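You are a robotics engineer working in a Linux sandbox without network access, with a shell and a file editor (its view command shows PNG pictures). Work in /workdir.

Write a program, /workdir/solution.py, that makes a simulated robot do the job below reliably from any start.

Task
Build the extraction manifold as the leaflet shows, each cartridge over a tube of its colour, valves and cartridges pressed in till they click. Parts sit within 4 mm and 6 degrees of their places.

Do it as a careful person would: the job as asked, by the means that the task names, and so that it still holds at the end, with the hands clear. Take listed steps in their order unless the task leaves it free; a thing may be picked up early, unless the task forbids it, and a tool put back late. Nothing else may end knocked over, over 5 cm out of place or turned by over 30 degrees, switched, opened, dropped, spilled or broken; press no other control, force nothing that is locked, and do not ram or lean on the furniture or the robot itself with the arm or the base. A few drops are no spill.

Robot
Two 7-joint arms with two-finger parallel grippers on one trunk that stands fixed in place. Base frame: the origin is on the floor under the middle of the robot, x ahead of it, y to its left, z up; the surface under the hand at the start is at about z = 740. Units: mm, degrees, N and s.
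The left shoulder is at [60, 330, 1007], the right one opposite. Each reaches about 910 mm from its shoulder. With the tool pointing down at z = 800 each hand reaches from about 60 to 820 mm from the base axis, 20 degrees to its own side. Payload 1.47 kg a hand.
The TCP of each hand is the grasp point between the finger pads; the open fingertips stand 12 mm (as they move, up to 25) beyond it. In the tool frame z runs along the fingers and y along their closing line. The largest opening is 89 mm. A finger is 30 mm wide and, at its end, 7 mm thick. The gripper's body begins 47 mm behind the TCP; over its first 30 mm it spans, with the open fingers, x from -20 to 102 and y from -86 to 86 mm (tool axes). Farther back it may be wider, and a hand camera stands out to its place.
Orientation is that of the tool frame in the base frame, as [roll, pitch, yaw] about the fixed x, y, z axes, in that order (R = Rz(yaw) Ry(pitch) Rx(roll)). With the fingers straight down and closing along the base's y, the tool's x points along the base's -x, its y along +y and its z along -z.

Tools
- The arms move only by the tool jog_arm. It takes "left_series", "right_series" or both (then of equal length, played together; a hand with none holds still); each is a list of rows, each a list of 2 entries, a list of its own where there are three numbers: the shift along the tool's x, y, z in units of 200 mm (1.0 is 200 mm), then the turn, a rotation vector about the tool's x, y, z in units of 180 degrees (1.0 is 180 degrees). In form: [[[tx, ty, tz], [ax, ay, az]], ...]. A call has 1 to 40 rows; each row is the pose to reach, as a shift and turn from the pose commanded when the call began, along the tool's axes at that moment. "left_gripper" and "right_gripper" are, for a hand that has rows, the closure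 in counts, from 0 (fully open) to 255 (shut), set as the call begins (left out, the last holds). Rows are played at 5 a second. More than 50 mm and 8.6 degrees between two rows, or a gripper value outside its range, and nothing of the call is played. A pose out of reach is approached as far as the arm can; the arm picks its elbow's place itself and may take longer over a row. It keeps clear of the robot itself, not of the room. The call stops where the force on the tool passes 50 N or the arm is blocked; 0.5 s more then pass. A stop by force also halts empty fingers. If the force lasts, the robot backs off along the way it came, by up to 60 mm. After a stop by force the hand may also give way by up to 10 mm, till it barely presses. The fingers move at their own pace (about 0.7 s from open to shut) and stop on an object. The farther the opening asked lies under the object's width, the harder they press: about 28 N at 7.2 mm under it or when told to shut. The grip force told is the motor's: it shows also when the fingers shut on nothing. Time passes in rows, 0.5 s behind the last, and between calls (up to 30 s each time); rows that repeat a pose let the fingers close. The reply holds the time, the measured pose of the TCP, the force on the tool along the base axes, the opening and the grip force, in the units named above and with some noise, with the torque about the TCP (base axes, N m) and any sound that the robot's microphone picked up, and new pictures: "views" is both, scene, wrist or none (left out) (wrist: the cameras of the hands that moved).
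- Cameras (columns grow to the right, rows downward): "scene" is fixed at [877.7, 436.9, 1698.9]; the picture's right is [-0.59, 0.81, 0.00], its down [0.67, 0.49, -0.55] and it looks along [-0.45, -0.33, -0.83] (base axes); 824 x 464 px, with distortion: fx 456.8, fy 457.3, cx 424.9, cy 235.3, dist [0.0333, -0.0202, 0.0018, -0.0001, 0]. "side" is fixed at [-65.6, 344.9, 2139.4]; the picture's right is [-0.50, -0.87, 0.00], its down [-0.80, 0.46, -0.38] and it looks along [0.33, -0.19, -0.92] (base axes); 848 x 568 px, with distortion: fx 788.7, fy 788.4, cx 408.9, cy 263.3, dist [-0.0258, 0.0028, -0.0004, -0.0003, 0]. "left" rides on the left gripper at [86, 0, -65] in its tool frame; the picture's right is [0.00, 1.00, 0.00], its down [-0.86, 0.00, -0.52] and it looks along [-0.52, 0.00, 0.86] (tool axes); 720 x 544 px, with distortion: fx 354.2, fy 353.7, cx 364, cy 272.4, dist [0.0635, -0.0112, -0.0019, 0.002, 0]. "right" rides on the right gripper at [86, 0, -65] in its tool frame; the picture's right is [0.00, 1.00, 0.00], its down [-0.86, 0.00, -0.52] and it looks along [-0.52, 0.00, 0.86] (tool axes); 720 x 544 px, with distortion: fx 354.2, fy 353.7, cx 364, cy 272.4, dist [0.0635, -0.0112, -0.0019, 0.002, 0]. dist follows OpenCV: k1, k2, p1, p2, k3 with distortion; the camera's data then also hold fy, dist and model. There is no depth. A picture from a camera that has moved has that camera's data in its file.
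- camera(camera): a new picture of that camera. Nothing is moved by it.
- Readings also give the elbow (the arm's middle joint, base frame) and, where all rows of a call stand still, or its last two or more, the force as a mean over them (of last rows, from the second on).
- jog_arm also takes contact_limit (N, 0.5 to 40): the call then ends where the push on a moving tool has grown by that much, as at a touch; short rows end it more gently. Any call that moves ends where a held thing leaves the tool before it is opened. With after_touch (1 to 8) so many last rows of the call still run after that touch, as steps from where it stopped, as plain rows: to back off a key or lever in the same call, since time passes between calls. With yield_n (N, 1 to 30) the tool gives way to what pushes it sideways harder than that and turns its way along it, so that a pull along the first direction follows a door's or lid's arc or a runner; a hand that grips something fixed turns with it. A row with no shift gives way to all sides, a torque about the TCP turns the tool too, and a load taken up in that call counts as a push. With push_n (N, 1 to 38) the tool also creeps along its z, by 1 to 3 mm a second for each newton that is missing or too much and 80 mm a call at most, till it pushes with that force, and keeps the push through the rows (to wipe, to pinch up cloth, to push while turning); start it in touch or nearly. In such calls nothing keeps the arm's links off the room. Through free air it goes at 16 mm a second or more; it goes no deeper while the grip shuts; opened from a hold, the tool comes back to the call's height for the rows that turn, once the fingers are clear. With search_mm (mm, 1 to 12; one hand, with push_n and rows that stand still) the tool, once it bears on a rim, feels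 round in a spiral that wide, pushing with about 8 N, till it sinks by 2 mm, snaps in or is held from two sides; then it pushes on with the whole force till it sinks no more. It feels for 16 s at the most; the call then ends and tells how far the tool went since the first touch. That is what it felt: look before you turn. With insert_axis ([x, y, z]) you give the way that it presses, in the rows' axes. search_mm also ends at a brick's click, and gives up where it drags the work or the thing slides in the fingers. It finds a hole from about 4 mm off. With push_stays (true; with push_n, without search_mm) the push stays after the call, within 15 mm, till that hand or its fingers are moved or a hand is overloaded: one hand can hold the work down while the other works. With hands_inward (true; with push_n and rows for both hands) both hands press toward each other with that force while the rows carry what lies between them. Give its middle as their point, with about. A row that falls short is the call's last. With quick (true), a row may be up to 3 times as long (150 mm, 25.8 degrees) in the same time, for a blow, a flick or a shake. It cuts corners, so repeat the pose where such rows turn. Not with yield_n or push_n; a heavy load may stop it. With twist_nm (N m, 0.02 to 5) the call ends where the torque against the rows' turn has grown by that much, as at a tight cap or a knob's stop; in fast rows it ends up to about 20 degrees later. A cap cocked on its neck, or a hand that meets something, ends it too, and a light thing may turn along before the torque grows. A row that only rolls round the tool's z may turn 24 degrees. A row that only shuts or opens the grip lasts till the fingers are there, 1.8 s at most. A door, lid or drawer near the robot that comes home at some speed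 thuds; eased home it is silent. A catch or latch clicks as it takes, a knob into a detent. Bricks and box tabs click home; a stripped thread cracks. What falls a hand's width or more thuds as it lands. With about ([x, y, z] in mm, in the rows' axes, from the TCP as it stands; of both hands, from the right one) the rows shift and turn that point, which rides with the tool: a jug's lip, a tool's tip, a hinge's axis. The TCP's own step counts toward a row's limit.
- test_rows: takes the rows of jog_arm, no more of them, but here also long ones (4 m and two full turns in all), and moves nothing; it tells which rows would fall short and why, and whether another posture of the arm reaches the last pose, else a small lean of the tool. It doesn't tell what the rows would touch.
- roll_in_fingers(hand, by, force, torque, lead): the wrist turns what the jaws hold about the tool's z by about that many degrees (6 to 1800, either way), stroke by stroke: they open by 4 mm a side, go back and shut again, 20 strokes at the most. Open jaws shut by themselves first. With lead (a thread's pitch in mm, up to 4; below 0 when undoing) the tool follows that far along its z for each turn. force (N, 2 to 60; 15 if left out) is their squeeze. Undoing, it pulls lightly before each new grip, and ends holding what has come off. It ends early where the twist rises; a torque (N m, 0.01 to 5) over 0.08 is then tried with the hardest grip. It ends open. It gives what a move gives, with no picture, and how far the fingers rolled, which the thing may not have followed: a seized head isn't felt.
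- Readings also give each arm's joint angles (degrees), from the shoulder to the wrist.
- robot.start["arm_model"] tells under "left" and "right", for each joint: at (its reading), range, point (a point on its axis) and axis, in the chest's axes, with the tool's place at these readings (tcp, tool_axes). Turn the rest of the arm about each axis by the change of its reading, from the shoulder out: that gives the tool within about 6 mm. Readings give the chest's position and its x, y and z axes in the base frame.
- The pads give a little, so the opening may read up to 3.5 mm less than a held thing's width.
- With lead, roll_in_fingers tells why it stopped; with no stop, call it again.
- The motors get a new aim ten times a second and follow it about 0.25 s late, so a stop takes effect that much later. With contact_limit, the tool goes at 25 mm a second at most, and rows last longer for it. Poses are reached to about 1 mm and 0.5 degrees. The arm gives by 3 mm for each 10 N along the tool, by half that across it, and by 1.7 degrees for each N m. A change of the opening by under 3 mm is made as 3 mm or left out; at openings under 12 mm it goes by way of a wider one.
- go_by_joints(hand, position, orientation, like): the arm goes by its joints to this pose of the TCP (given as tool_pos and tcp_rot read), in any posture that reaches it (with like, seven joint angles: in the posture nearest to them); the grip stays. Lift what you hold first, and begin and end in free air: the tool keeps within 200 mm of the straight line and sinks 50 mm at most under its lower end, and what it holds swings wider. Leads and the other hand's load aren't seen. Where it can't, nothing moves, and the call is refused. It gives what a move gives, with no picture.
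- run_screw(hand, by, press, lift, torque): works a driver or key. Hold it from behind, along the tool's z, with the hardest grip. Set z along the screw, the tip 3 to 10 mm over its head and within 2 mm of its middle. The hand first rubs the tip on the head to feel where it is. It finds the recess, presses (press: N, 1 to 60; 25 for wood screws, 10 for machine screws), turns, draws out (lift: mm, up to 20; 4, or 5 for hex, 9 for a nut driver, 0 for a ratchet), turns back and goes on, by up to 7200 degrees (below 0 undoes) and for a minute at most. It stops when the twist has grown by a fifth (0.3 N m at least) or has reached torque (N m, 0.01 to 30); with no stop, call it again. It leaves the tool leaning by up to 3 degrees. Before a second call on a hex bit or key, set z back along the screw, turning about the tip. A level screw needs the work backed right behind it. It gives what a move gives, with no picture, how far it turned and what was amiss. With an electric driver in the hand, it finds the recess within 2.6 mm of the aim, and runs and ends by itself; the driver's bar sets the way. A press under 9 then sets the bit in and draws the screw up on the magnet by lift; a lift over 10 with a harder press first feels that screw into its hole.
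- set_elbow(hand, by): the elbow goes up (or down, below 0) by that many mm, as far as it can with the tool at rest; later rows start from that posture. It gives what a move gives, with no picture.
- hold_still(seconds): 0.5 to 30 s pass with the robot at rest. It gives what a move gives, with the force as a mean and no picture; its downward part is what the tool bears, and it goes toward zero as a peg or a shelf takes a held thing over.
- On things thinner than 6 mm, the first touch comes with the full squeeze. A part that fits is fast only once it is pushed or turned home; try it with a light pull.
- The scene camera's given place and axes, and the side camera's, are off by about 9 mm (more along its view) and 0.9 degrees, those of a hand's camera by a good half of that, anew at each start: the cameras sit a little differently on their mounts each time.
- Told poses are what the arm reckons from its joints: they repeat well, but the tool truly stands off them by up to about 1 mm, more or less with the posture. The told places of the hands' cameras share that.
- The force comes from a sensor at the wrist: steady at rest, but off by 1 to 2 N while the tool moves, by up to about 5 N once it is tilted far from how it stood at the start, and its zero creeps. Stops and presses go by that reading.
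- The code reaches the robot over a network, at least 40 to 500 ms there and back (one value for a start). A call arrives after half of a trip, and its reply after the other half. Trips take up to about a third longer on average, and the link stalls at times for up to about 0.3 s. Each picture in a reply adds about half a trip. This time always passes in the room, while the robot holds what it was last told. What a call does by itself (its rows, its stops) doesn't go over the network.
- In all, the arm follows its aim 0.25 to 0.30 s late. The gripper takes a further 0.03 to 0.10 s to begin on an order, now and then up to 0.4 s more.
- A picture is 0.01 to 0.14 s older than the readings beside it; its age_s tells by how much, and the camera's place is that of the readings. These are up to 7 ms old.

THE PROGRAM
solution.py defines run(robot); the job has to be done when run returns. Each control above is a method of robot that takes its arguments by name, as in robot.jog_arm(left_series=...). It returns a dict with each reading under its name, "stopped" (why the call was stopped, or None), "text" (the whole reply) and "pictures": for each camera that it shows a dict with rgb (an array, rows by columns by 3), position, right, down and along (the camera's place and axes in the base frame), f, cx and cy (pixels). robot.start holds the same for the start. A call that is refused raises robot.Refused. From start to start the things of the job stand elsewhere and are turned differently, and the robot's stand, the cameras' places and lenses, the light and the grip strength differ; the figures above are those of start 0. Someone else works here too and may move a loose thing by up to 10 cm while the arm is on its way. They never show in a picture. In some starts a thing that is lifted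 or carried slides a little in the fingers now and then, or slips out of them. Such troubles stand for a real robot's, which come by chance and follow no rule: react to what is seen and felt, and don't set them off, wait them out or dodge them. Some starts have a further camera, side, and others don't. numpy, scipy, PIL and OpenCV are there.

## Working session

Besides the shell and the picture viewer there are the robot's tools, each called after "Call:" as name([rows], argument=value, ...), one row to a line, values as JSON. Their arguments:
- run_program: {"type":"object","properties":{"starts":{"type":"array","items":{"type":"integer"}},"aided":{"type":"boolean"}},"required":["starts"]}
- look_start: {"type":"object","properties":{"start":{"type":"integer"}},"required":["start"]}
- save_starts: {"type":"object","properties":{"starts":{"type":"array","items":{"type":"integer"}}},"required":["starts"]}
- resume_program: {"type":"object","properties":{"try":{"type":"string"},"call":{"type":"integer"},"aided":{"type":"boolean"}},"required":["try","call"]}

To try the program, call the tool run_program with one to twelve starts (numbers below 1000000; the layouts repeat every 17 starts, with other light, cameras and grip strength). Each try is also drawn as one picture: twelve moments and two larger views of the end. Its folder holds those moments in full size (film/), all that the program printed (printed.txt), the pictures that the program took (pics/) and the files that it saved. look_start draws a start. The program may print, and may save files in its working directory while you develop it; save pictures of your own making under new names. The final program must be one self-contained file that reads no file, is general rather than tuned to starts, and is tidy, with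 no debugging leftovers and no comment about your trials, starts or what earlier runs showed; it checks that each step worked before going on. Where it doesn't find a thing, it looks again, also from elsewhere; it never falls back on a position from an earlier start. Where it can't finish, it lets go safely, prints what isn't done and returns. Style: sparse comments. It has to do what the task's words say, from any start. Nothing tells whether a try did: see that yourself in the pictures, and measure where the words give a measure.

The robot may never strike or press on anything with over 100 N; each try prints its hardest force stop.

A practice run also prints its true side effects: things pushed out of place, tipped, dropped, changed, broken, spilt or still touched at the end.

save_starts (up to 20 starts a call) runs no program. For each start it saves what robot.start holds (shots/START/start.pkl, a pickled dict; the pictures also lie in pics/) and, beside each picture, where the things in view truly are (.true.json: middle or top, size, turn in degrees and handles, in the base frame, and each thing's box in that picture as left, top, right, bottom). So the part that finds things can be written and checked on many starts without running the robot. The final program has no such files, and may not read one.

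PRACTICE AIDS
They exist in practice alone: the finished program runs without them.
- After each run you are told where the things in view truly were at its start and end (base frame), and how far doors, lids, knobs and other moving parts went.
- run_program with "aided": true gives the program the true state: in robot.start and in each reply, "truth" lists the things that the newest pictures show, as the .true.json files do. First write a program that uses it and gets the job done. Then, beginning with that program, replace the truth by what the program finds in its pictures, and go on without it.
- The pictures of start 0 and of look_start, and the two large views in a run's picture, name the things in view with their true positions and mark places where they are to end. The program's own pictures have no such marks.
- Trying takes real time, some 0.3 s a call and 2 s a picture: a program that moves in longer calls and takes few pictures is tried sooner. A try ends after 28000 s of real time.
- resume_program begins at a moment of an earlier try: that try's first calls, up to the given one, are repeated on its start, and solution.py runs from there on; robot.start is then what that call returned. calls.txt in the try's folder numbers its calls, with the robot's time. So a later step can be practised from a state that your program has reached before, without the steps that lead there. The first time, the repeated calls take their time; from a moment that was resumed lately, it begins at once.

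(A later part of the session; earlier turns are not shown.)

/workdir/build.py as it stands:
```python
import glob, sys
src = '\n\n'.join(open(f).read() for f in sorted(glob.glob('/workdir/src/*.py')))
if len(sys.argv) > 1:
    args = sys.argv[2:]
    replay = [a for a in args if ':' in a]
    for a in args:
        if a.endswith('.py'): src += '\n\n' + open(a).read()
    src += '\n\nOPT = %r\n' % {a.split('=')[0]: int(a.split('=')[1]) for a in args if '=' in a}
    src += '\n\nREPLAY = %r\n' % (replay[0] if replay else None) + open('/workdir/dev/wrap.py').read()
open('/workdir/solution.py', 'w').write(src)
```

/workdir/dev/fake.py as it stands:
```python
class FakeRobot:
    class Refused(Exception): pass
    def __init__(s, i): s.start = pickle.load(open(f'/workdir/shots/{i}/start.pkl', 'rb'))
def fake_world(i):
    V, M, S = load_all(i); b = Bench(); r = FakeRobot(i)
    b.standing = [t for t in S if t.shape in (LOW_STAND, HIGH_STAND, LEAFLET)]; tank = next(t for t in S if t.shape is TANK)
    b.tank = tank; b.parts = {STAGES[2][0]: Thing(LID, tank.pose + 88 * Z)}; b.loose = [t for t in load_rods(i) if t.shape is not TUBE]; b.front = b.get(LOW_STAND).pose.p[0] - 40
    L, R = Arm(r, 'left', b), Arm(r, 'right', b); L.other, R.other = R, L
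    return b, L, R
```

```bash
cd /workdir && cat src/f_bench.py
```

```text
# ---------------------------------------------------------------- the bench and the grasps

FOOT = {RACK: 11.0, LID: 88.0}
TOP = {TUBE: 100.0, VALVE: 152.5, CARTRIDGE: 218.5}


class Step(collections.namedtuple("Step", "shape colour x y")):
    def __str__(self):
        return str(Thing(self.shape, None, self.colour))

    def place(self):
        """Where the part belongs, in the tank's frame."""
        if self.shape in PLATES:
            return Pose(FOOT[self.shape] * Z)
        return Pose((self.x, self.y, TOP[self.shape]), downward(90))


PORTS = [(colour, x, y) for y in (24.0, -24.0) for colour, x in COLUMNS.items()]
STAGES = [[Step(RACK, GREY, 0, 0)], [Step(TUBE, *port) for port in PORTS], [Step(LID, GREY, 0, 0)],
          [Step(VALVE, GREEN, x, y) for _, x, y in PORTS], [Step(CARTRIDGE, *port) for port in PORTS]]


class Bench:
    """What is known of the things. `parts` holds what has been added to the tank, by step."""

    def __init__(self):
        self.standing, self.loose, self.parts = [], [], {}
        self.tank = self.front = None
        self.failed = []

    def manifold(self):
        return [self.tank, *self.parts.values()] if self.tank else []

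    def scene(self):
        return self.standing + self.manifold()

    def boxes(self, but=None):
        return solids(thing for thing in self.scene() + self.loose if thing is not but)

    def get(self, shape):
        return next((thing for thing in self.scene() if thing.shape is shape), None)

    def has(self, shape):
        return any(step.shape is shape for step in self.parts)

    def remove(self, thing):
        for group in (self.standing, self.loose):
            group[:] = [other for other in group if other is not thing]

    def update(self, thing, views, least=0.0):
        """Corrects the place of a standing thing, or by it that of the manifold; returns how far it has moved."""
        whole = thing in self.manifold()
        others = [other for other in self.scene()
                  if other is not thing and not (whole and other.shape in (*TANKS, RACK, TUBE))]
        found = find_again(thing, views, others)
        if found is None:
            raise Setback(f"the {thing} is not to be seen")
        change = found.pose @ thing.pose.inverse()
        moved = length(change(thing.points()) - thing.points()).max()
        if moved > least:
            for part in self.manifold() if whole else [thing]:
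                part.pose = change @ part.pose
        return moved

    def update_manifold(self, views):
        """The lid can be measured well from any view; the clear tank only from several."""
        if self.has(LID):
            return self.update(self.get(LID), views)
        return self.update(self.tank, views, 5.0 * (len(views) < 2))

    def wanted(self):
        return (VALVE, CARTRIDGE) if self.has(LID) else (VALVE, CARTRIDGE, TUBE)

    def update_loose(self, views, near, radius):
        found = find_rods(self.wanted(), views, self.scene(), near, radius)
        self.loose = [old for old in self.loose if not any(overlap(old, new) for new in found)] + found
        return found

    def spots(self):
        return plan((self.front + 190, 110), (190, 480), 20, TABLE).reshape(-1, 3)

    def free_spots(self, near, room):
        """Bare places on the bench, the nearest first."""
        spots = self.spots()
        gaps = np.minimum(*(clearance(spots + height * Z, self.boxes()) for height in (5, 100)))
        spots, gaps = spots[gaps > room], gaps[gaps > room]
        return spots[np.argsort(length(spots - near) - 4 * np.minimum(gaps, room + 30))]

    def failures(self, pose):
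        """How often a grasp like this one has failed."""
        return sum(length(pose.p - other.p) < 4 and np.trace(pose.R.T @ other.R) > 2.95 for other in self.failed)


class Grasp:
    def __init__(self, arm, pose, opening, final):
        self.arm, self.pose, self.opening, self.final = arm, pose, round(opening), final

    def room(self, boxes, shift=0 * Z):
        return clearance(self.pose(gripper_skin(self.opening)) + shift, boxes, 10).min()

    def reachable(self):
        return self.arm.chain.reaches(self.pose, self.pose + 146 * Z, self.arm.above(self.pose, self.opening))


def pinch(arm, rod, yaw, lean, aside, gap, final=False):
    """A grasp of a lying rod; `yaw` counts from its axis and `aside` from its middle."""
    yaw += heading(rod.pose.R[:, 2])
    R, ahead = downward(yaw, lean), turn(Z, yaw)[:, 0]
    middle = rod.middle + aside * ahead
    offsets = rod.points() - middle
    extent = offsets[np.abs(offsets @ ahead) < 20] @ R[:, 1]
    tip = middle + R[:, 1] * (extent.max() + extent.min()) / 2 + ahead * np.clip(0.6 * lean, -12, 12)
    tip[2] = TABLE + 1.2 + 15 * abs(R[2, 0])
    shut = min(np.ptp(extent), rod.shape.length)
    return Grasp(arm, Pose(tip - fingertip(shut) * R[:, 2], R), np.ptp(extent) + 2 * gap, final)


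def handover_pinch(arm, rod, gap):
    return pinch(arm, rod, 180, 0, rod.shape.length / 2 - rod.shape.across, gap, final=True)


def pinches(arm, rod):
    """All sorts of grasps of a lying rod, each with its cost."""
    for quarter, skew, lean, aside, gap in itertools.product(
            range(4), range(-40, 41, 8), (0, -15, 15, -30, 30), (0, -5, 5, -10, 10), (5, 2.5)):
        lengthwise = quarter % 2
        sway = rod.shape.length / 2 * abs(np.sin(np.radians(skew)))
        if not lengthwise or (abs(skew) < 30 and sway + abs(aside) < 13):
            cost = (0.15 * abs(skew)) ** 2 + 0.3 * abs(lean) + (0.4 + 0.3 * lengthwise) * abs(aside) + 3 * lengthwise + 5 - gap
            yield cost, (arm, rod, 90 * quarter + skew, lean, aside, gap)


def grasp_lying(rod, arms, bench):
    """The grasp for the handover if there is room for it, else the best grasp to fetch the rod out."""
    boxes = [box for box in bench.boxes(but=rod) if box.distance(rod.pose.p) < 330]
    for arm, (gap, room) in itertools.product(arms, ((8, 5), (5, 2))):
        grasp = handover_pinch(arm, rod, gap)
        if arm.side == "right" and grasp.room(boxes) > room and bench.failures(grasp.pose) < 2 and grasp.reachable():
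            return grasp
    best, least, beyond = None, np.inf, set()
    options = [(cost + 0.01 * length(rod.pose.p - arm.chain.shoulder), terms) for arm in arms for cost, terms in pinches(arm, rod)]
    for cost, terms in sorted(options, key=lambda option: option[0]):
        if cost > least:
            break
        grasp = pinch(*terms)
        if grasp.opening > 88 or terms[:4] in beyond:
            continue
        room = grasp.room(boxes)
        cost += 8 * max(0.0, 3 - room) + 15 * bench.failures(grasp.pose)
        if room > -1 and cost < least:
            if grasp.reachable():
                best, least = grasp, cost
            else:
                beyond.add(terms[:4])
    return best


def grasp_upright(rod, arms, bench):
    """A grasp from above, leaning as little as will do. Only a tube can be put in by a hand that leans."""
    boxes, half = bench.boxes(but=rod), rod.shape.depth / 2
    for arm, slant in itertools.product(arms, (0, 15, 28, 40)):
        final = arm.side == "left" and (rod.shape is TUBE or not slant)
        inward = heading(arm.chain.shoulder - rod.pose.p)
        for yaw in [rod.pose.yaw + 180] if final and rod.shape.tap else inward + np.array([0, 20, -20, 45, -45, 90, -90]):
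            R = downward(yaw, -slant)
            pose = Pose(rod.pose(half * Z) + (half - fingertip(16)) * R[:, 2], R)
            grasp = Grasp(arm, pose, 2 * rod.shape.radius + 14, final)
            if grasp.room(boxes) > 2 and bench.failures(pose) < 2 and grasp.reachable():
                return grasp
    return None
```

```bash
cd /workdir && sed -n 1,290p src/g_job.py
```

```text
# ---------------------------------------------------------------- the job

OVERVIEW = {"left": ((300, 450, 0, 20), (300, 150, 0, 20), (600, 150, 180, 0), (600, 450, 180, 0)),
            "right": ((300, -300, 0, 20), (330, -20, 0, 20), (600, -20, 180, 0), (600, -300, 180, 0))}
CALIBRATION = ((240, 180, 0), (240, 90, 0), (260, 0, 40), (260, -90, 40), (240, -90, 5))
OFFER = Pose((0, 0, 200), frame(Y - Z, -Y - Z))


def spiral(pitch, rings):
    return np.vstack([0 * Z] + [k * pitch * spokes(6 * k, k / 2) for k in range(1, rings + 1)])


def lean(rod):
    return np.degrees(np.arccos(min(1.0, -rod.pose.R[2, 2])))


def fault(found, rod, clicked):
    if found.support < 0.25:
        return "missing"
    if lean(found) > 3.5 and rod.shape is not TUBE:
        return "leaning"
    if found.tip[2] > rod.tip[2] + 3.5 or not clicked:
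        return "not home"
    if rod.shape.tap and abs(wrap(found.pose.yaw - rod.pose.yaw)) > 3.5:
        return "turned"
    return None


def offer_axes(hand):
    return frame(hand.R[:, 0], -hand.R[:, 2])


def offer_views(hand, top):
    return [Pose(top, offer_axes(hand)) @ Pose(-55 * Z, turn(Z, roll)) for roll in (-35, 35)]


class Job:
    def __init__(self, robot):
        self.robot, self.bench = robot, Bench()
        self.left, self.right = self.arms = [Arm(robot, side, self.bench) for side in ("left", "right")]
        self.left.other, self.right.other = self.right, self.left
        self.surveys, self.faults, self.unclicked = 0, {}, set()

    # looking

    def overview(self):
        shift, views = spiral(30, 1)[self.surveys % 7], []
        self.surveys += 1
        for arm in self.arms:
            arm.other.park()
            for x, y, yaw, pitch in OVERVIEW[arm.side]:
                R = downward(yaw, pitch - LENS_TILT)
                pose = Pose(shift + (x, y, 1160) - R @ LENS.p, R)
                arm.travel(arm.above(pose))
                views.append(arm.look())
            if not arm.mount.any():
                views += self.calibrate(arm, views[-4:])
        return views

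    def calibrate(self, arm, views):
        stand = find_by_dots(LOW_STAND, views)
        if stand is None:
            raise Setback("the valve stand is not to be seen")
        close = []
        for distance, yaw, pitch in CALIBRATION:
            R = downward(arm.sign * yaw, pitch - LENS_TILT)
            pose = Pose(stand.pose(20 * Z) - R @ LENS(distance * Z), R)
            if arm.chain.reaches(pose):
                arm.travel(pose)
                close.append(arm.look())
        if calibrate(views + close, [stand]) < 18:
            arm.mount[:] = 0
            raise Setback(f"the {arm.side} camera could not be calibrated")
        return close

    def survey(self):
        """Finds all things afresh."""
        bench, views = self.bench, self.overview()
        high = [view for view in views if view.pose.p[2] > 1100]
        if bench.tank:
            bench.update_manifold(high)
        taken = [thing.shape.name for thing in bench.manifold()]
        standing = []
        for shape in (LOW_STAND, HIGH_STAND, HIGH_STAND, LID, RACK, TANK, LEAFLET):
            if shape.name not in taken:
                area = ((760, 200), (140, 330)) if shape is LEAFLET else ()
                others = standing + bench.manifold()
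                thing = find_standing(shape, high, others, *area) or (shape in PLATES and find_fallen(shape, high, others))
                if not thing:
                    raise Setback(f"the {shape.name} is not to be seen")
                standing.append(thing)
        bench.tank = bench.tank or standing.pop(-2)
        bench.standing, bench.front = standing, bench.front or standing[0].pose.p[0] - 40
        bench.loose = find_rods(bench.wanted(), views, bench.scene())

    def inspect(self, thing, distance=300):
        """Looks closely at a standing thing, following it if it was moved."""
        for _ in range(3):
            top = thing.pose(span(*thing.shape.half, (thing.shape.top - 1, thing.shape.top)).skin(60))
            if self.bench.update(thing, self.left.views_of(top, distance)) < 15:
                return
        raise Setback(f"the {thing} is not where it was")

    def inspect_rod(self, rod, arm):
        """Looks closely at a loose rod and around it; returns the rod as it is found now."""
        bench = self.bench
        shown = rod.points()[rod.shape.points[:, 2] < (28 if rod.upright else 99)]
        views = arm.views_of(shown, 230, 40 if rod.upright else 10, screens(bench.scene()))
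        for stand in bench.standing:
            if stand.shape in (LOW_STAND, HIGH_STAND) and clearance(rod.pose.p[None], stand.boxes())[0] < 60:
                with contextlib.suppress(Setback):
                    bench.update(stand, views)
        bench.remove(rod)
        found = bench.update_loose(views, rod.mark, 125)
        return next((new for new in found if (new.shape, new.colour) == (rod.shape, rod.colour)
                     and length(new.mark - rod.mark) < 12), None)

    def aim(self, place):
        """Looks at the manifold from over the load's place, given in the tank's frame; returns the picture."""
        arm, bench = self.left, self.bench
        for _ in range(3):
            arm.travel(arm.above(arm.carrying(bench.tank.pose @ place)))
            view = arm.look()
            if bench.update_manifold([view.without(screens([arm.held()]))]) < 10:
                return view
        raise Setback("the tank is not where it was")

    # taking and putting

    def pick(self, grasp, thing, widths):
        arm, bench = grasp.arm, self.bench
        arm.other.park()
        hover = arm.above(grasp.pose, grasp.opening)
        bench.failed.append(grasp.pose)
        arm.travel(hover)
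        arm.jog(grasp.pose + min(hover.p[2] - grasp.pose.p[2], 110) * Z, width=grasp.opening, rest=2)
        boxes = bench.boxes(but=thing)
        shifts = sorted(spiral(1.2, 2), key=lambda shift: 0.2 * length(shift) - grasp.room(boxes, shift))
        for shift in (0 * Z, *shifts[:2]):
            if (arm.descend(grasp.pose + shift, (25, 5), (0, 2.5), limit=5) or 0) < 3.5:
                break
            arm.nudge(8 * Z)
        else:
            raise Setback(f"something is in the way of the {thing}")
        if arm.reply["stopped"]:
            arm.nudge(0.8 * Z)
        arm.grip(thing, widths)
        arm.grasp = grasp
        bench.failed.pop()
        bench.remove(thing)
        if thing.shape not in PLATES and not thing.upright:
            self.draw_out(arm)
        arm.rise()

    def draw_out(self, arm):
        """Takes the load from under any overhang before it is lifted."""
        points = np.vstack([arm.pose(arm.skin()) + height * Z for height in (3, 20, 40)])
        boxes = [box for box in self.bench.boxes() if box.distance(arm.pose.p) < 150]
        shift = max(spiral(2, 5), key=lambda shift: clearance(points + shift, boxes, 2.0).min() - 0.1 * length(shift))
        if shift.any():
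            arm.nudge(shift + 3 * Z, step=2)

    def lower(self, arm, place, rim):
        """Lowers the load to its place through an opening `rim` above it, trying round about where it catches."""
        for offset in spiral(1.3, 2):
            if arm.load.shape in PLATES:
                arm.holds(measure_plate(arm.held(), arm.look(), arm.pose.R))
            legs = (rim + 19, 5), (rim + 11, 4), (rim + 3, 2), (rim - 4, 0.6), (6, 3), (-9, 1.5)
            rim = arm.descend(arm.carrying(place) + offset, *legs)
            if rim is None:
                break
            if rim < 12:
                return
            arm.nudge(18 * Z)
        raise Setback(f"the {arm.load} does not go in")

    def let_go(self, arm, spread=9):
        thing = arm.held()
        arm.open(min(arm.width + spread, 89))
        arm.rise()
        return thing

    def handy(self, place, load, yaws):
        """The place turned by one of the yaws, so that the left hand reaches it and has room there."""
        arm, boxes = self.left, solids(self.bench.manifold())
        options = [Pose(place.p, turn(Z, yaw) @ place.R) for yaw in yaws]
        grasps = [Grasp(arm, self.bench.tank.pose @ option @ load.inverse(), 24, True) for option in options]
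        costs = [arm.awkwardness(grasp.pose) - 400 * min(grasp.room(boxes), 3) for grasp in grasps]
        for k in np.argsort(costs):
            if arm.chain.reaches(grasps[k].pose, grasps[k].pose + 125 * Z):
                return options[k]
        raise Setback("the tank is out of reach")

    def lay_down(self, arm):
        """Sets the load down as it was taken, on a bare place where it can be taken in the right way."""
        bench, grasp, shape = self.bench, arm.grasp, arm.load.shape
        was, plate = arm.load.at(grasp.pose @ arm.load.pose), shape in PLATES
        middle, boxes = was.points().mean(0) * (1, 1, 0) + TABLE * Z, bench.boxes()
        spots = bench.free_spots(middle, 115 if plate else shape.length / 2 + 25)
        for spot, yaw in itertools.product(spots, (0, 45, -45, 90, -90, 135, -135, 180)):
            change = Pose(spot, turn(Z, yaw)) @ Pose(-middle)
            thing, down = was.at(change @ was.pose), Grasp(arm, change @ grasp.pose, grasp.opening, False)
            up = down if plate else handover_pinch(self.right, thing, 8)
            near = 300 < length((spot - up.arm.chain.shoulder)[:2]) < 660
            if near and min(down.room(boxes), up.room(boxes)) > 9 and down.reachable() and up.reachable():
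                arm.travel(arm.above(down.pose))
                arm.jog(down.pose + 30 * Z)
                arm.feel(down.pose - 4 * Z)
                self.let_go(arm)
                return (bench.standing if plate else bench.loose).append(thing)
        raise Setback(f"there is no room for the {was}")

    def stand_up(self, arm):
        """Stands the load in the free hole that is nearest to the left arm."""
        bench, shape = self.bench, arm.load.shape
        holes = [(hole, stand) for stand in bench.standing if stand.shape is (LOW_STAND if shape is VALVE else HIGH_STAND)
                 for hole in stand.places() if all(length((rod.pose.p - hole)[:2]) > 25 for rod in bench.loose)]
        for hole, stand in sorted(holes, key=lambda pair: length(pair[0] - self.left.chain.shoulder)):
            top = lowest_top(shape, hole)
            hand = downward(heading(arm.chain.shoulder - hole))
            place = Pose(top, frame(-Z, hand @ arm.load.pose.R[:, 0]))
            goal = arm.carrying(place)
            if arm.chain.reaches(goal, arm.above(goal)):
                arm.travel(arm.above(goal))
                before = stand.pose
                bench.update(stand, [arm.look()])
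                self.lower(arm, stand.pose @ before.inverse() @ place, hole[2] - top[2] + shape.length)
                return bench.loose.append(self.let_go(arm))
        raise Setback(f"there is no free hole for the {arm.load}")

    def put_away(self, arm):
        along_fingers = arm.load.shape not in PLATES and arm.load.pose.R[2, 2] > 0.8
        (self.stand_up if along_fingers else self.lay_down)(arm)

    # rack and lid

    def put_plate(self, step):
        arm, bench, shape = self.left, self.bench, step.shape
        thing = bench.get(shape)
        self.inspect(bench.tank)
        self.inspect(thing)
        poses = [thing.pose @ Pose((0, 0, shape.top + 4 + fingertip(14)), downward(yaw)) for yaw in (90, -90)]
        grasps = [Grasp(arm, pose, 44, True) for pose in sorted(poses, key=arm.awkwardness)]
        grasp = next((grasp for grasp in grasps if grasp.reachable()), None)
        if grasp is None:
            raise Setback(f"the {thing} is out of reach")
        self.pick(grasp, thing, (9, 17))
        place = bench.tank.pose @ self.handy(step.place(), arm.load.pose, (0, 180))
        arm.travel(arm.above(arm.carrying(place)))
        self.lower(arm, place, TANK.top - FOOT[shape])
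        bench.parts[step] = Thing(shape, bench.tank.pose @ step.place())
        bench.tank.shape = FILLED_TANK
        self.let_go(arm, 30)

    # rods

    def choose(self, step):
        rods = [rod for rod in self.bench.loose if (rod.shape, rod.colour) == (step.shape, step.colour)]
        if step.shape is TUBE:
            return sorted(rods, key=lambda rod: length(rod.pose.p - self.left.chain.shoulder) - 1000 * rod.upright)
        return sorted(rods, key=lambda rod: -clearance(rod.points(), self.bench.boxes(but=rod), 60).min())

    def grasp_for(self, rod, arms):
        return (grasp_upright if rod.upright else grasp_lying)(rod, arms, self.bench)

    def fetch(self, step):
        """Ends with the left hand holding the step's rod from above."""
        for _ in range(6):
            grasps = ((rod, self.grasp_for(rod, self.arms)) for rod in self.choose(step))
            rod, grasp = next(((rod, grasp) for rod, grasp in grasps if grasp), (None, None))
            if rod is None:
                raise Setback(f"no {step} is to be had")
            rod = self.inspect_rod(rod, grasp.arm)
            grasp = rod and (self.grasp_for(rod, [grasp.arm]) or self.grasp_for(rod, self.arms))
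            if not grasp:
                continue
            self.pick(grasp, rod, (8, 90))
            if grasp.final:
                return self.hand_over() if grasp.arm is self.right else None
            self.put_away(grasp.arm)
        raise Setback(f"no {step} could be taken")

    def offer(self):
        """The right hand's pose for the handover: over bare bench, against which the rod shows well."""
        left, right = self.arms
        top = OFFER(right.load.pose.p)
        sights = [top - eye for eye in (view(LENS.p) for view in offer_views(OFFER, top))] + [-Z]
        behind = np.array([top + sight * (z - top[2]) / sight[2] for sight in sights for z in (5, 45, 120)])
        spots = self.bench.spots()
        spots = spots[spots[:, 0] > self.bench.front + 20]
```

```bash
cd /workdir && sed -n 290,560p src/g_job.py; cat tmp/a8.py
```

```text
        spots = spots[spots[:, 0] > self.bench.front + 20]
        gaps = clearance(spots[:, None] + behind, self.bench.boxes(), 45).min(1)
        for spot in spots[np.argsort(length(spots[:, :2] - (400, -60)) - 12 * gaps)]:
            hand, views = OFFER + spot, offer_views(OFFER, top + spot)
            if (all(arm.chain.reaches(pose) and arm.above(pose).p[2] == pose.p[2]
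                    for arm, pose in ((right, hand), (left, views[0]), (left, views[1])))):
                return hand
        raise Setback("there is no room for the handover")

    def hand_over(self):
        left, right = self.arms
        right.travel(self.offer())
        rod, axes, views = right.held(), offer_axes(right.pose), []
        for pose in offer_views(right.pose, rod.pose.p):
            left.travel(pose)
            views.append(left.look())
        rod = measure_offered(rod, views, right.boxes(), axes)
        if rod.support < 0.4:
            raise Setback(f"the right hand does not hold the {rod} as it should")
        right.holds(rod)
        rod = rod if rod.shape.tap else rod.at(Pose(rod.pose.p, frame(rod.pose.R[:, 2], axes[:, 0])))
        grip = rod.pose @ Pose((rod.shape.depth - fingertip(14)) * Z)
        left.travel(grip @ Pose(-45 * Z))
        left.jog(grip @ Pose(-22 * Z), width=36, rest=3)
        if left.feel(grip) > 4:
            raise Setback(f"the left hand cannot get at the {rod}")
        left.grip(rod, (8, 23))
        right.open(right.width + 24)
        right.nudge(-70 * right.pose.R[:, 2])
        left.nudge(-40 * left.pose.R[:, 2])
        right.park()

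    def gauge(self, place):
        """Finds how the left hand holds its rod, from a touch of its tip on the bench and a picture."""
        arm, bench = self.left, self.bench
        for spot in bench.free_spots(bench.tank.pose.p, 60):
            goal = arm.carrying(Pose(spot + arm.load.shape.length * Z, bench.tank.pose.R @ place.R))
            if clearance(goal(arm.skin()), bench.boxes(), 30).min() > 25 and arm.chain.reaches(goal, arm.above(goal)):
                break
        else:
            raise Setback("there is no bare place on the bench")
        arm.travel(arm.above(goal))
        arm.jog(goal + 25 * Z)
        arm.feel(goal - 25 * Z, 3, step=2)
        rod = arm.held()
        arm.holds(rod.at(rod.pose + (TABLE - rod.tip[2]) * Z))
        arm.nudge(25 * Z)
        view = arm.look()
        rod = measure_held(arm.held(), view, arm.pose.R)
        arm.holds(rod)
        if rod.support < 0.35 or (rod.shape.tap and arm.load.pose.R[0, 0] < 0.5):
            self.stand_up(arm)
            raise Setback(f"the left hand did not hold the {rod} as it should")

    def bear(self, goal, push, zero):
        """One step toward pressing down with that force, with the hand kept over its goal."""
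        arm = self.left
        force = arm.force - zero
        more = np.clip(push - force[2], -18, 8)
        outward = unit((arm.pose.p - arm.chain.shoulder) * (1, 1, 0))
        aside = (goal.p - arm.pose.p + GIVE_ACROSS * force) * (1, 1, 0) - GIVE_OUTWARD * more * outward
        arm.nudge(aside - GIVE_ALONG * more * Z, 0.7 * rotvec(goal.R @ arm.pose.R.T), rest=1)
        return (arm.force - zero)[2]

    def press(self, goal):
        """Presses down until it clicks or nothing gives; returns how far above the goal the hand stayed."""
        arm = self.left
        arm.jog(goal + 12 * Z, rest=1)
        zero, arm.clicked = arm.force, False
        arm.feel(goal, 3, step=1)
        for _ in range(14):
            push, height = self.bear(goal, 46, zero), arm.pose.p[2] - goal.p[2]
            if arm.clicked or push > 43 or height < -5 or (push > 20 and height > 6):
                break
        for _ in range(4):
            if self.bear(goal, 1, zero) < 6:
                break
        return height

    def press_top(self, top):
        """Presses a rod home with the ends of the shut fingers; tells whether it clicked."""
        arm = self.left
        goal = self.over(top) + fingertip(0) * Z
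        arm.travel(arm.above(goal, 0))
        arm.nudge(width=0, rest=4)
        self.press(goal)
        arm.rise()
        return arm.clicked

    def over(self, top):
        """The left hand's pose at the top of a rod on the lid, with the closing line along the lid."""
        place = self.handy(Pose(self.bench.tank.pose.local(top), downward(90)), Pose(), (0, 180))
        return self.bench.tank.pose @ place

    def trim(self, seat):
        """Turns the held valve's tap to where it belongs."""
        arm = self.left
        view, rod = arm.look(), arm.held()
        rod = measure_slide(rod.at(rod.pose + (seat.p[2] - rod.pose.p[2]) * Z), view, arm.pose.R)
        error = wrap(seat.yaw - rod.pose.yaw)
        if 1.5 < abs(error) < 30:
            arm.jog(turned(arm.pose, turn(Z, error), seat.p))

    def put_tube(self, step):
        arm, bench = self.left, self.bench
        arm.load.pose.R = frame(arm.load.pose.R[:, 2], X)
        place = self.handy(step.place(), arm.load.pose, range(0, 360, 30))
        view, rack = self.aim(place), bench.get(RACK)
        rack.pose = fit_standing(rack, [view], bench.tank.boxes()[:4] + arm.held().boxes(), reaches=(4, 3, 2, 1.5, 1)).pose
        seat = rack.pose @ (place - FOOT[RACK] * Z)
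        self.lower(arm, seat, RACK.top - 4)
        bench.parts[step] = Thing(TUBE, seat, step.colour)
        self.let_go(arm, 7)

    def plug_in(self, step):
        arm, bench = self.left, self.bench
        place = self.handy(step.place(), Pose(arm.load.pose.p), (0,) if step.shape.tap else (0, 180))
        for offset in spiral(1.5, 1):
            self.gauge(place)
            view, rod = self.aim(place), arm.held()
            if length(measure_slide(rod, view, arm.pose.R).mark - rod.mark) > 1.2:
                continue
            seat = bench.tank.pose @ place
            height = self.press(arm.carrying(seat) + offset)
            if arm.clicked or height < 6:
                break
            arm.nudge(10 * Z)
        else:
            raise Setback(f"the {step} does not go in")
        bench.parts[step] = Thing(step.shape, seat, step.colour)
        if not arm.clicked:
            self.unclicked.add(step)
        if step.shape.tap:
            self.trim(seat)
        self.let_go(arm, 7)

    # checking

    def check(self, steps):
        """Looks at the rods of these steps and notes their faults; returns them as they are found."""
        bench, found = self.bench, {}
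        views = self.left.views_of(np.array([bench.parts[step].mark for step in steps]), 210, 40, count=3)
        bench.update_manifold(views)
        for step in steps:
            rod = bench.parts[step]
            others = [other for other in bench.parts.values() if other is not rod and other.shape is not RACK]
            found[step] = measure_seated(rod, views, screens(others))
            self.faults[step] = fault(found[step], rod, step not in self.unclicked)
        return found

    def audit(self, steps):
        """Mends what is amiss with the rods of these steps, or takes a step back if its rod lies elsewhere."""
        bench, found = self.bench, self.check(steps)
        for _ in range(3):
            flawed = [step for step in steps if self.faults[step] not in (None, "missing") and step.shape is not TUBE]
            if not flawed:
                break
            for step in flawed:
                rod = bench.parts[step]
                if self.faults[step] != "not home":
                    self.straighten(found[step], rod)
                elif self.press_top(np.r_[found[step].pose.p[:2], rod.pose.p[2]]):
                    self.unclicked.discard(step)
            found = self.check(steps)
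        missing = [step for step in steps if self.faults[step] == "missing"]
        if missing:
            self.survey()
        for step in filter(self.choose, missing):
            del bench.parts[step]

    def straighten(self, found, rod):
        arm = self.left
        seat = rod.pose if rod.shape.tap else self.over(rod.pose.p)
        found = found if rod.shape.tap else found.at(Pose(found.pose.p, frame(found.pose.R[:, 2], seat.R[:, 0])))
        grip = found.pose @ Pose((rod.shape.depth - fingertip(14)) * Z)
        arm.travel(arm.above(grip, 30))
        arm.jog(grip @ Pose(-20 * Z), width=30, rest=4)
        if arm.feel(grip) < 4:
            arm.grip(found, (8, 23))
            goal = arm.carrying(seat + (found.pose.p[2] - seat.p[2]) * Z)
            for _ in range(2):
                arm.jog(goal, step=2)
        arm.open(30)
        arm.rise()

    # the whole

    def recover(self):
        """Draws the hands back and sets down what they hold, but for a rod that the left one can gauge."""
        left, right = self.arms
        for arm in self.arms:
            if not arm.load:
                arm.open(min(max(arm.width, 24) + 6, 89))
        if left.load and right.load:
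            right.open(right.width + 24)
        if length(left.pose.p - right.pose.p) < 130:
            for arm in self.arms[::1 if right.load else -1]:
                arm.nudge(-60 * arm.pose.R[:, 2])
        for arm in self.arms:
            arm.rise()
        if left.load and left.load.shape in (*PLATES, TUBE):
            self.put_away(left)
        if right.load:
            left.park()
            self.put_away(right)

    def persist(self, action, *arguments):
        """Carries an action out, looking at everything afresh after each setback."""
        for tries in range(6):
            try:
                if tries:
                    self.recover()
                if tries or not self.bench.tank:
                    self.survey()
                action(*arguments)
                return True
            except (Setback, self.robot.Refused) as setback:
                print("Setback:", setback)
        return False

    def put(self, step):
        if step in self.bench.parts:
            return
        if step.shape in PLATES:
            self.put_plate(step)
            return
        if not self.left.load:
            self.fetch(step)
        (self.put_tube if step.shape is TUBE else self.plug_in)(step)

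    def build(self):
        for stage in STAGES:
            for _ in range(3):
                if not all(self.persist(self.put, step) for step in stage):
                    return
                if len(stage) > 1:
                    self.persist(self.audit, stage)
                if all(step in self.bench.parts for step in stage):
                    break
            else:
                return
        self.persist(self.check, STAGES[3])

    def clear(self):
        for arm in self.arms:
            if arm.load:
                self.put_away(arm)
            arm.park()

    def report(self):
        for step in itertools.chain(*STAGES):
            flaw = self.faults.get(step) if step in self.bench.parts else "not put in"
            if flaw:
                print(f"Not done: the {step} is {flaw}")


def run(robot):
    job = Job(robot)
    job.build()
    job.persist(job.clear)
    job.report()
exec(open('/workdir/dev/replay.py').read()); exec(open('/workdir/dev/fake.py').read())
for i in range(17):
    b,L,R=fake_world(i); job=Job(FakeRobot(i)); job.bench=b; job.left,job.right=job.arms=[L,R]
    b.parts={STAGES[0][0]:Thing(RACK,b.tank.pose+11*Z)}; b.loose+=[t for t in load_rods(i) if t.shape is TUBE]; out=[]; t0=time.time()
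    for step in STAGES[1]:
        rod=job.choose(step)[0]; rod.pose=Pose(rod.pose.p,frame(-Z,X)); L.load=None; g=job.grasp_for(rod,job.arms)
        if g is None: out.append('NONE'); continue
        b.remove(rod); load=g.pose.inverse()@rod.pose; load.R=frame(load.R[:,2],X); L.load=rod.at(load)
        pl=job.handy(step.place(),load,range(0,360,30)); tool=b.tank.pose@pl@load.inverse()
        hov=L.above(tool)
        out.append(f"{g.arm.side[0]}{np.degrees(np.arccos(-g.pose.R[2,2])):.0f} r{g.room(b.boxes()):.0f}/{Grasp(L,tool,24,1).room(solids(b.manifold())):.1f} y{wrap(pl.yaw+90):.0f} h{hov.p[2]-tool.p[2]:.0f}{'' if L.chain.reaches(hov) else '!'}")
        b.parts[step]=Thing(TUBE,b.tank.pose@pl,step.colour)
    print(i,' | '.join(out),round(time.time()-t0))
```

```bash
cd /workdir && python3 build.py && sed -i 's/load=g.pose.inverse()@rod.pose; load.R=frame(load.R\[:,2\],X); L.load=rod.at(load)/ld=g.pose.inverse()@rod.pose; ld.R=frame(ld.R[:,2],X); L.load=rod.at(ld)/; s/step.place(),load,range/step.place(),ld,range/; s/pl@load.inverse()/pl@ld.inverse()/' tmp/a8.py && timeout 550 python3 tmp/a8.py; nproc; cat dev/wrap.py dev/hooks.py
```

```text
0 l0 r4/3.1 y-150 h129 | l0 r10/5.4 y-180 h129 | l0 r5/3.1 y-150 h129 | l0 r5/3.1 y-150 h129 | l15 r4/4.1 y-180 h129 | l15 r10/1.5 y30 h129 1
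1 l0 r4/3.1 y-150 h128 | l0 r10/5.4 y-180 h128 | l0 r5/3.1 y-150 h128 | l15 r4/1.5 y-30 h128 | l15 r4/4.1 y-180 h128 | l28 r10/0.6 y30 h128 1
2 l0 r4/3.1 y-30 h129 | l0 r10/5.4 y0 h129 | l0 r3/3.1 y0 h129 | l0 r6/3.1 y-30 h129 | l0 r6/5.4 y0 h129 | l0 r10/3.1 y0 h129 0
3 l0 r4/3.1 y30 h129 | l0 r10/5.4 y0 h129 | l0 r4/3.1 y30 h129 | l15 r4/1.5 y-30 h129 | l15 r4/5.0 y0 h129 | l15 r10/1.5 y30 h129 1
4 l0 r3/3.1 y30 h129 | l0 r10/5.4 y0 h129 | l0 r4/3.1 y30 h129 | l0 r4/3.1 y30 h129 | l0 r4/5.4 y0 h129 | l0 r10/3.1 y30 h129 0
5 l0 r2/3.1 y-180 h129 | l0 r10/5.4 y-180 h129 | l15 r4/1.5 y150 h129 | l15 r4/1.5 y-30 h129 | l15 r3/4.1 y-180 h129 | l28 r10/0.4 y60 h129 2
6 l15 r2/1.5 y-150 h128 | l0 r10/5.4 y0 h128 | l15 r2/1.5 y150 h128 | l15 r3/1.5 y-30 h128 | l28 r3/3.3 y0 h128 | l28 r10/0.6 y30 h128 2
7 l0 r4/3.1 y-150 h129 | l0 r10/5.4 y-180 h129 | l15 r3/1.5 y150 h128 | l15 r4/1.5 y-30 h129 | l15 r4/5.0 y0 h129 | l28 r10/0.6 y30 h128 2
8 l15 r3/1.5 y-150 h129 | l15 r10/4.1 y0 h128 | l15 r4/1.5 y150 h128 | l28 r3/0.6 y-30 h128 | l28 r3/3.3 y0 h128 | l28 r10/0.6 y30 h128 3
9 l0 r4/3.1 y-150 h130 | l0 r10/5.4 y-180 h130 | l0 r4/3.1 y-150 h130 | l0 r5/3.1 y-150 h130 | l0 r5/5.4 y-180 h130 | l0 r10/3.1 y-150 h130 0
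10 l0 r3/3.1 y150 h129 | l0 r10/5.4 y-180 h129 | l0 r4/3.1 y150 h129 | l0 r4/3.1 y150 h129 | l15 r4/4.1 y-180 h129 | l15 r10/0.9 y60 h129 1
11 l0 r3/3.1 y-180 h129 | l0 r9/5.4 y-180 h129 | l0 r2/3.1 y-180 h129 | l0 r3/3.1 y-180 h129 | l0 r4/5.4 y-180 h129 | l0 r10/3.1 y-180 h129 0
12 l15 r3/1.5 y-150 h129 | l15 r10/4.1 y0 h129 | l28 r3/0.4 y120 h129 | l28 r3/0.6 y-30 h129 | l40 r3/2.0 y0 h129 | l40 r10/0.5 y30 h129 2
13 l0 r5/3.1 y-150 h129 | l0 r10/5.4 y-180 h129 | l0 r5/3.1 y-150 h129 | l15 r4/1.5 y-30 h129 | l15 r4/4.1 y-180 h129 | l15 r10/1.5 y30 h129 1
14 l15 r3/1.5 y-150 h128 | l0 r10/5.4 y0 h128 | l15 r4/1.5 y150 h128 | l15 r4/1.5 y-30 h128 | l28 r3/3.3 y0 h128 | l28 r10/0.4 y60 h128 2
15 l0 r3/3.1 y-180 h128 | l0 r10/5.4 y-180 h128 | l0 r4/3.1 y-180 h128 | l0 r4/3.1 y-180 h128 | l15 r4/4.1 y-180 h128 | l15 r10/1.5 y30 h128 1
16 l0 r5/3.1 y-150 h129 | l0 r10/5.4 y-180 h129 | l15 r4/1.5 y150 h129 | l15 r4/1.5 y-30 h129 | l15 r4/4.1 y-180 h129 | l28 r10/0.4 y60 h129 2
2
OPT = globals().get('OPT', {})
import pickle, time as _time, traceback, sys as _sys, os as _os
np.set_printoptions(precision=1, suppress=True, linewidth=220)
LOG = open('log.txt', 'w', buffering=1); CALLS = [0]; TRUTH = {}
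def log(*a): print('  #', *a, file=LOG)
def pack(reply):
    r = dict(reply)
    r['pictures'] = {k: {**p, 'rgb': cv2.imencode('.png', p['rgb'][..., ::-1], [cv2.IMWRITE_PNG_COMPRESSION, 1])[1]} for k, p in (reply.get('pictures') or {}).items() if k in ('left', 'right', 'scene')}
    return r
def unpack(r):
    return {**r, 'pictures': {k: {**p, 'rgb': cv2.imdecode(p['rgb'], 1)[..., ::-1].copy()} for k, p in r['pictures'].items()}}
def records(path):
    out = []
    with open(path, 'rb') as f:
        while True:
            try: out.append(pickle.load(f))
            except EOFError: return out
class EndOfTape(BaseException): pass
class Recorder:
    def __init__(s, robot, tape=None, out='rec.pkl'):
        s.robot, s.tape, s.out = robot, tape or [], open(out, 'wb')
        s.Refused = robot.Refused if robot else type('Refused', (Exception,), {})
        first = s.tape.pop(0) if s.tape else ('start', {}, pack(robot.start))
        pickle.dump(first, s.out); s.start = unpack(first[2])
    def __getattr__(s, name):
        def call(**kw):
            CALLS[0] += 1
            if s.tape:
                n, _, r = s.tape.pop(0)
                if n != name: log('TAPE MISMATCH', n, name); raise EndOfTape
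            elif s.robot is None: raise EndOfTape
            else:
                try: r = pack(getattr(s.robot, name)(**kw))
                except s.Refused as e: r = str(e)
            pickle.dump((name, kw, r), s.out); s.out.flush()
            f = _sys._getframe(1); stack = []
            while f:
                if f.f_code.co_name not in ('nudge', 'play', 'command', 'run', 'persist', 'build', 'put', '<module>', 'plain_run', 'logged', '<genexpr>', '<listcomp>') and 'self' in f.f_locals: stack.append(f.f_code.co_name)
                f = f.f_back
            side = kw.get('hand') or ('left' if 'left_series' in kw else 'right')
            if isinstance(r, str):
                print(CALLS[0], '>'.join(stack[::-1]), 'REFUSED', r[:200], file=LOG); raise s.Refused(r)
            extra = [l[:70] for l in r['text'].split('\n') if not l.startswith(('left', 'right', 'chest', 'time', 'picture', 'truth')) and 'changed by as much' not in l and l.strip()]
            print(CALLS[0], '>'.join(stack[::-1][-4:]), side[0], np.array(r[side + '_tool_pos']), 'F', np.array(r[side + '_ft_force']), 'w', r[side + '_width'],
                  'PIC' if r['pictures'] else '', 'touch' if 'changed by as much' in r['text'] else '', *extra, file=LOG)
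            if r.get('truth'): TRUTH['now'] = r['truth']
            return unpack(r)
        return call
_print = print
def print(*a, **k):
    _print(*a, **k)
    if 'file' not in k:
        _print('>>>', *a, file=LOG); SETBACKS[0] += 1
        if SETBACKS[0] >= OPT.get('stop', 99): raise RuntimeError('dev stop')
SETBACKS = [0]
if _os.path.exists('/workdir/dev/hooks.py'): exec(open('/workdir/dev/hooks.py').read())
STATE = {}
SHAPES = {s.name: s for s in (LEAFLET, LOW_STAND, HIGH_STAND, LID, RACK, TANK, VALVE, CARTRIDGE, TUBE)}
def save_state(job):
    b = job.bench; pk = lambda t: (t.shape.name, t.pose.p, t.pose.R, t.colour)
    out = {k: [pk(t) for t in getattr(b, k)] for k in ('standing', 'loose')}
    out['built'] = [pk(t) for t in b.manifold()]
    out.update(front=b.front, mounts=[a.mount for a in job.arms], surveys=job.surveys, calls=CALLS[0])
    pickle.dump(out, open(f'state{CALLS[0]}.pkl', 'wb')); log('state', CALLS[0])
def load_state(job, st):
    un = lambda k: [Thing(SHAPES[n], Pose(p, R), c) for n, p, R, c in st[k]]
    b = job.bench; b.standing, b.loose = un('standing'), un('loose'); b.tank, *rest = un('built')
    for t in rest:
        b.parts[min((s for s in itertools.chain(*STAGES) if s.shape is t.shape), key=lambda s: length(b.tank.pose(s.place().p) - t.pose.p))] = t
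    if rest: b.tank.shape = FILLED_TANK
    b.front, job.surveys = st['front'], st['surveys']
    for a, m in zip(job.arms, st['mounts']): a.mount[:] = m
if 'Job' in globals():
    _init, _persist = Job.__init__, Job.persist
    def _new_init(self, robot):
        _init(self, robot)
        if STATE: load_state(self, STATE)
    def _new_persist(job, action, *args):
        arg = args[0] if args else None
        if isinstance(arg, Step) and arg in job.bench.parts: return True
        if STATE and isinstance(arg, list) and CALLS[0] == STATE['calls'] and (not OPT.get('audit') or len(job.bench.parts) != {TUBE: 7, VALVE: 14, CARTRIDGE: 20}[arg[0].shape]): return True
        if job.bench.tank: save_state(job)
        if isinstance(arg, Step) and len(job.bench.parts) >= OPT.get('upto', 99): raise RuntimeError('dev upto')
        return _persist(job, action, *args)
    Job.__init__, Job.persist = _new_init, _new_persist
plain_run = run
def run(robot):
    tape = None
    if REPLAY and REPLAY.count(':') == 1:
        path, n = REPLAY.split(':'); tape = records(f'/workdir/runs/{path}/rec.pkl')[:int(n) + 1]
    elif REPLAY:
        path, _, n = REPLAY.split(':'); STATE.update(pickle.load(open(f'/workdir/runs/{path}/state{n}.pkl', 'rb'))); CALLS[0] = int(n)
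        pickle.dump(STATE, open('state_first.pkl', 'wb'))
    t0 = _time.time()
    try: plain_run(Recorder(robot, tape))
    except Exception: _print(traceback.format_exc()[-300:]); traceback.print_exc(file=LOG)
    _print('calls', CALLS[0], 'real %.0f cpu %.0f' % (_time.time() - t0, _time.process_time()))
def near_truth(name, p):
    ts = [t for t in TRUTH.get('now', []) if name in t['name']]
    return min(ts, key=lambda t: length(np.array(t['centre']) - p)) if ts else None
def describe(t):
    if t is None: return 'None'
    if isinstance(t.shape, Rod):
        c = t.pose((3.5, 0, 17.5) if t.shape is VALVE else (0, 0, t.shape.length / 2)); s = f'{t} {c} ax {t.pose.R[:, 2].round(2).tolist()} x {t.pose.R[:, 0].round(2).tolist()}'
    else:
        c = t.pose((0, -15, 56.5) if t.shape in TANKS else (0, 0, {RACK: 48, LID: 29.5}.get(t.shape, 0))); s = f'{t} {c} yaw {t.pose.yaw:.1f}'
    tr = near_truth(t.shape.name, c)
    if tr and length(np.array(tr['centre']) - c) < 25: s += f" TRUE err {c - tr['centre']} yaw {tr['yaw']} tilt {tr['tilt']}"
    return s + f' sup {t.support:.2f}/{t.seen}'
def trace(owner, name, show):
    f = getattr(owner, name) if owner else globals()[name]
    def logged(*a, **k):
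        r = f(*a, **k)
        try: log(name, show(r, *a))
        except Exception as e: log(name, 'hook failed', repr(e))
        return r
    setattr(owner, name, logged) if owner else globals().__setitem__(name, logged)
trace(None, 'calibrate', lambda r, v, t: f'{r} {v[0].mount.round(2).tolist()}')
trace(None, 'find_again', lambda r, t, *a: describe(r) + (f' moved {r.pose.p - t.pose.p}' if r else ''))
trace(None, 'measure_offered', lambda r, t, v, b, axes: describe(r) + f' shift {(r.pose.p - t.pose.p) @ axes} roll {heading(r.pose.R[:, 0] @ axes):.0f} tilt {np.degrees(r.pose.R[:, 2] @ axes)[:2]}')
trace(None, 'measure_held', lambda r, t, v, axes: describe(r) + f' tipshift {(r.pose(r.shape.length * Z) - t.pose(r.shape.length * Z)) @ axes} roll {heading(r.pose.R[:, 0] @ axes):.1f} tilt {np.degrees(r.pose.R[:, 2] @ axes)[:2]}')
trace(Job, 'inspect_rod', lambda r, *a: describe(r))
trace(Job, 'survey', lambda r, s, *a: ' '.join(f'{t}{t.pose.p[:2].round().astype(int).tolist()}{t.support:.2f}' for t in s.bench.standing + s.bench.loose))
trace(Job, 'grasp_for', lambda g, s, rod, *a: g and f'{rod} {g.arm.side} final {g.final} open {g.opening} yaw {wrap(heading(-g.pose.R[:, 0]) - heading(rod.pose.R[:, 2])):.0f} lean {np.degrees(np.arccos(-g.pose.R[2, 2].clip(-1, 1))):.0f} room {g.room(s.bench.boxes(but=rod)):.1f}')
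trace(None, 'measure_slide', lambda r, t, v, axes: f'mark {(r.mark - t.mark) @ axes} roll {wrap(r.pose.yaw - t.pose.yaw):.1f} yaw {wrap(r.pose.yaw + 90):.1f} ' + describe(r).split('] ')[-1])
trace(None, 'measure_seated', lambda r, t, *a: f'{r} dz {r.tip[2] - t.tip[2]:.1f} lean {lean(r):.1f} roll {wrap(r.pose.yaw - t.pose.yaw):.1f} yaw {wrap(r.pose.yaw + 90):.1f} ' + describe(r).split('TRUE')[-1])
trace(Job, 'press', lambda r, s, goal, *a: f'height {r:.1f} click {s.left.clicked} goal {goal.p}')
trace(Job, 'put', lambda r, s, step: '=' * 20 + describe(s.bench.parts[step]))
```

```bash
cd /workdir && python3 build.py dev stop=10
```

```text
(no output)
```

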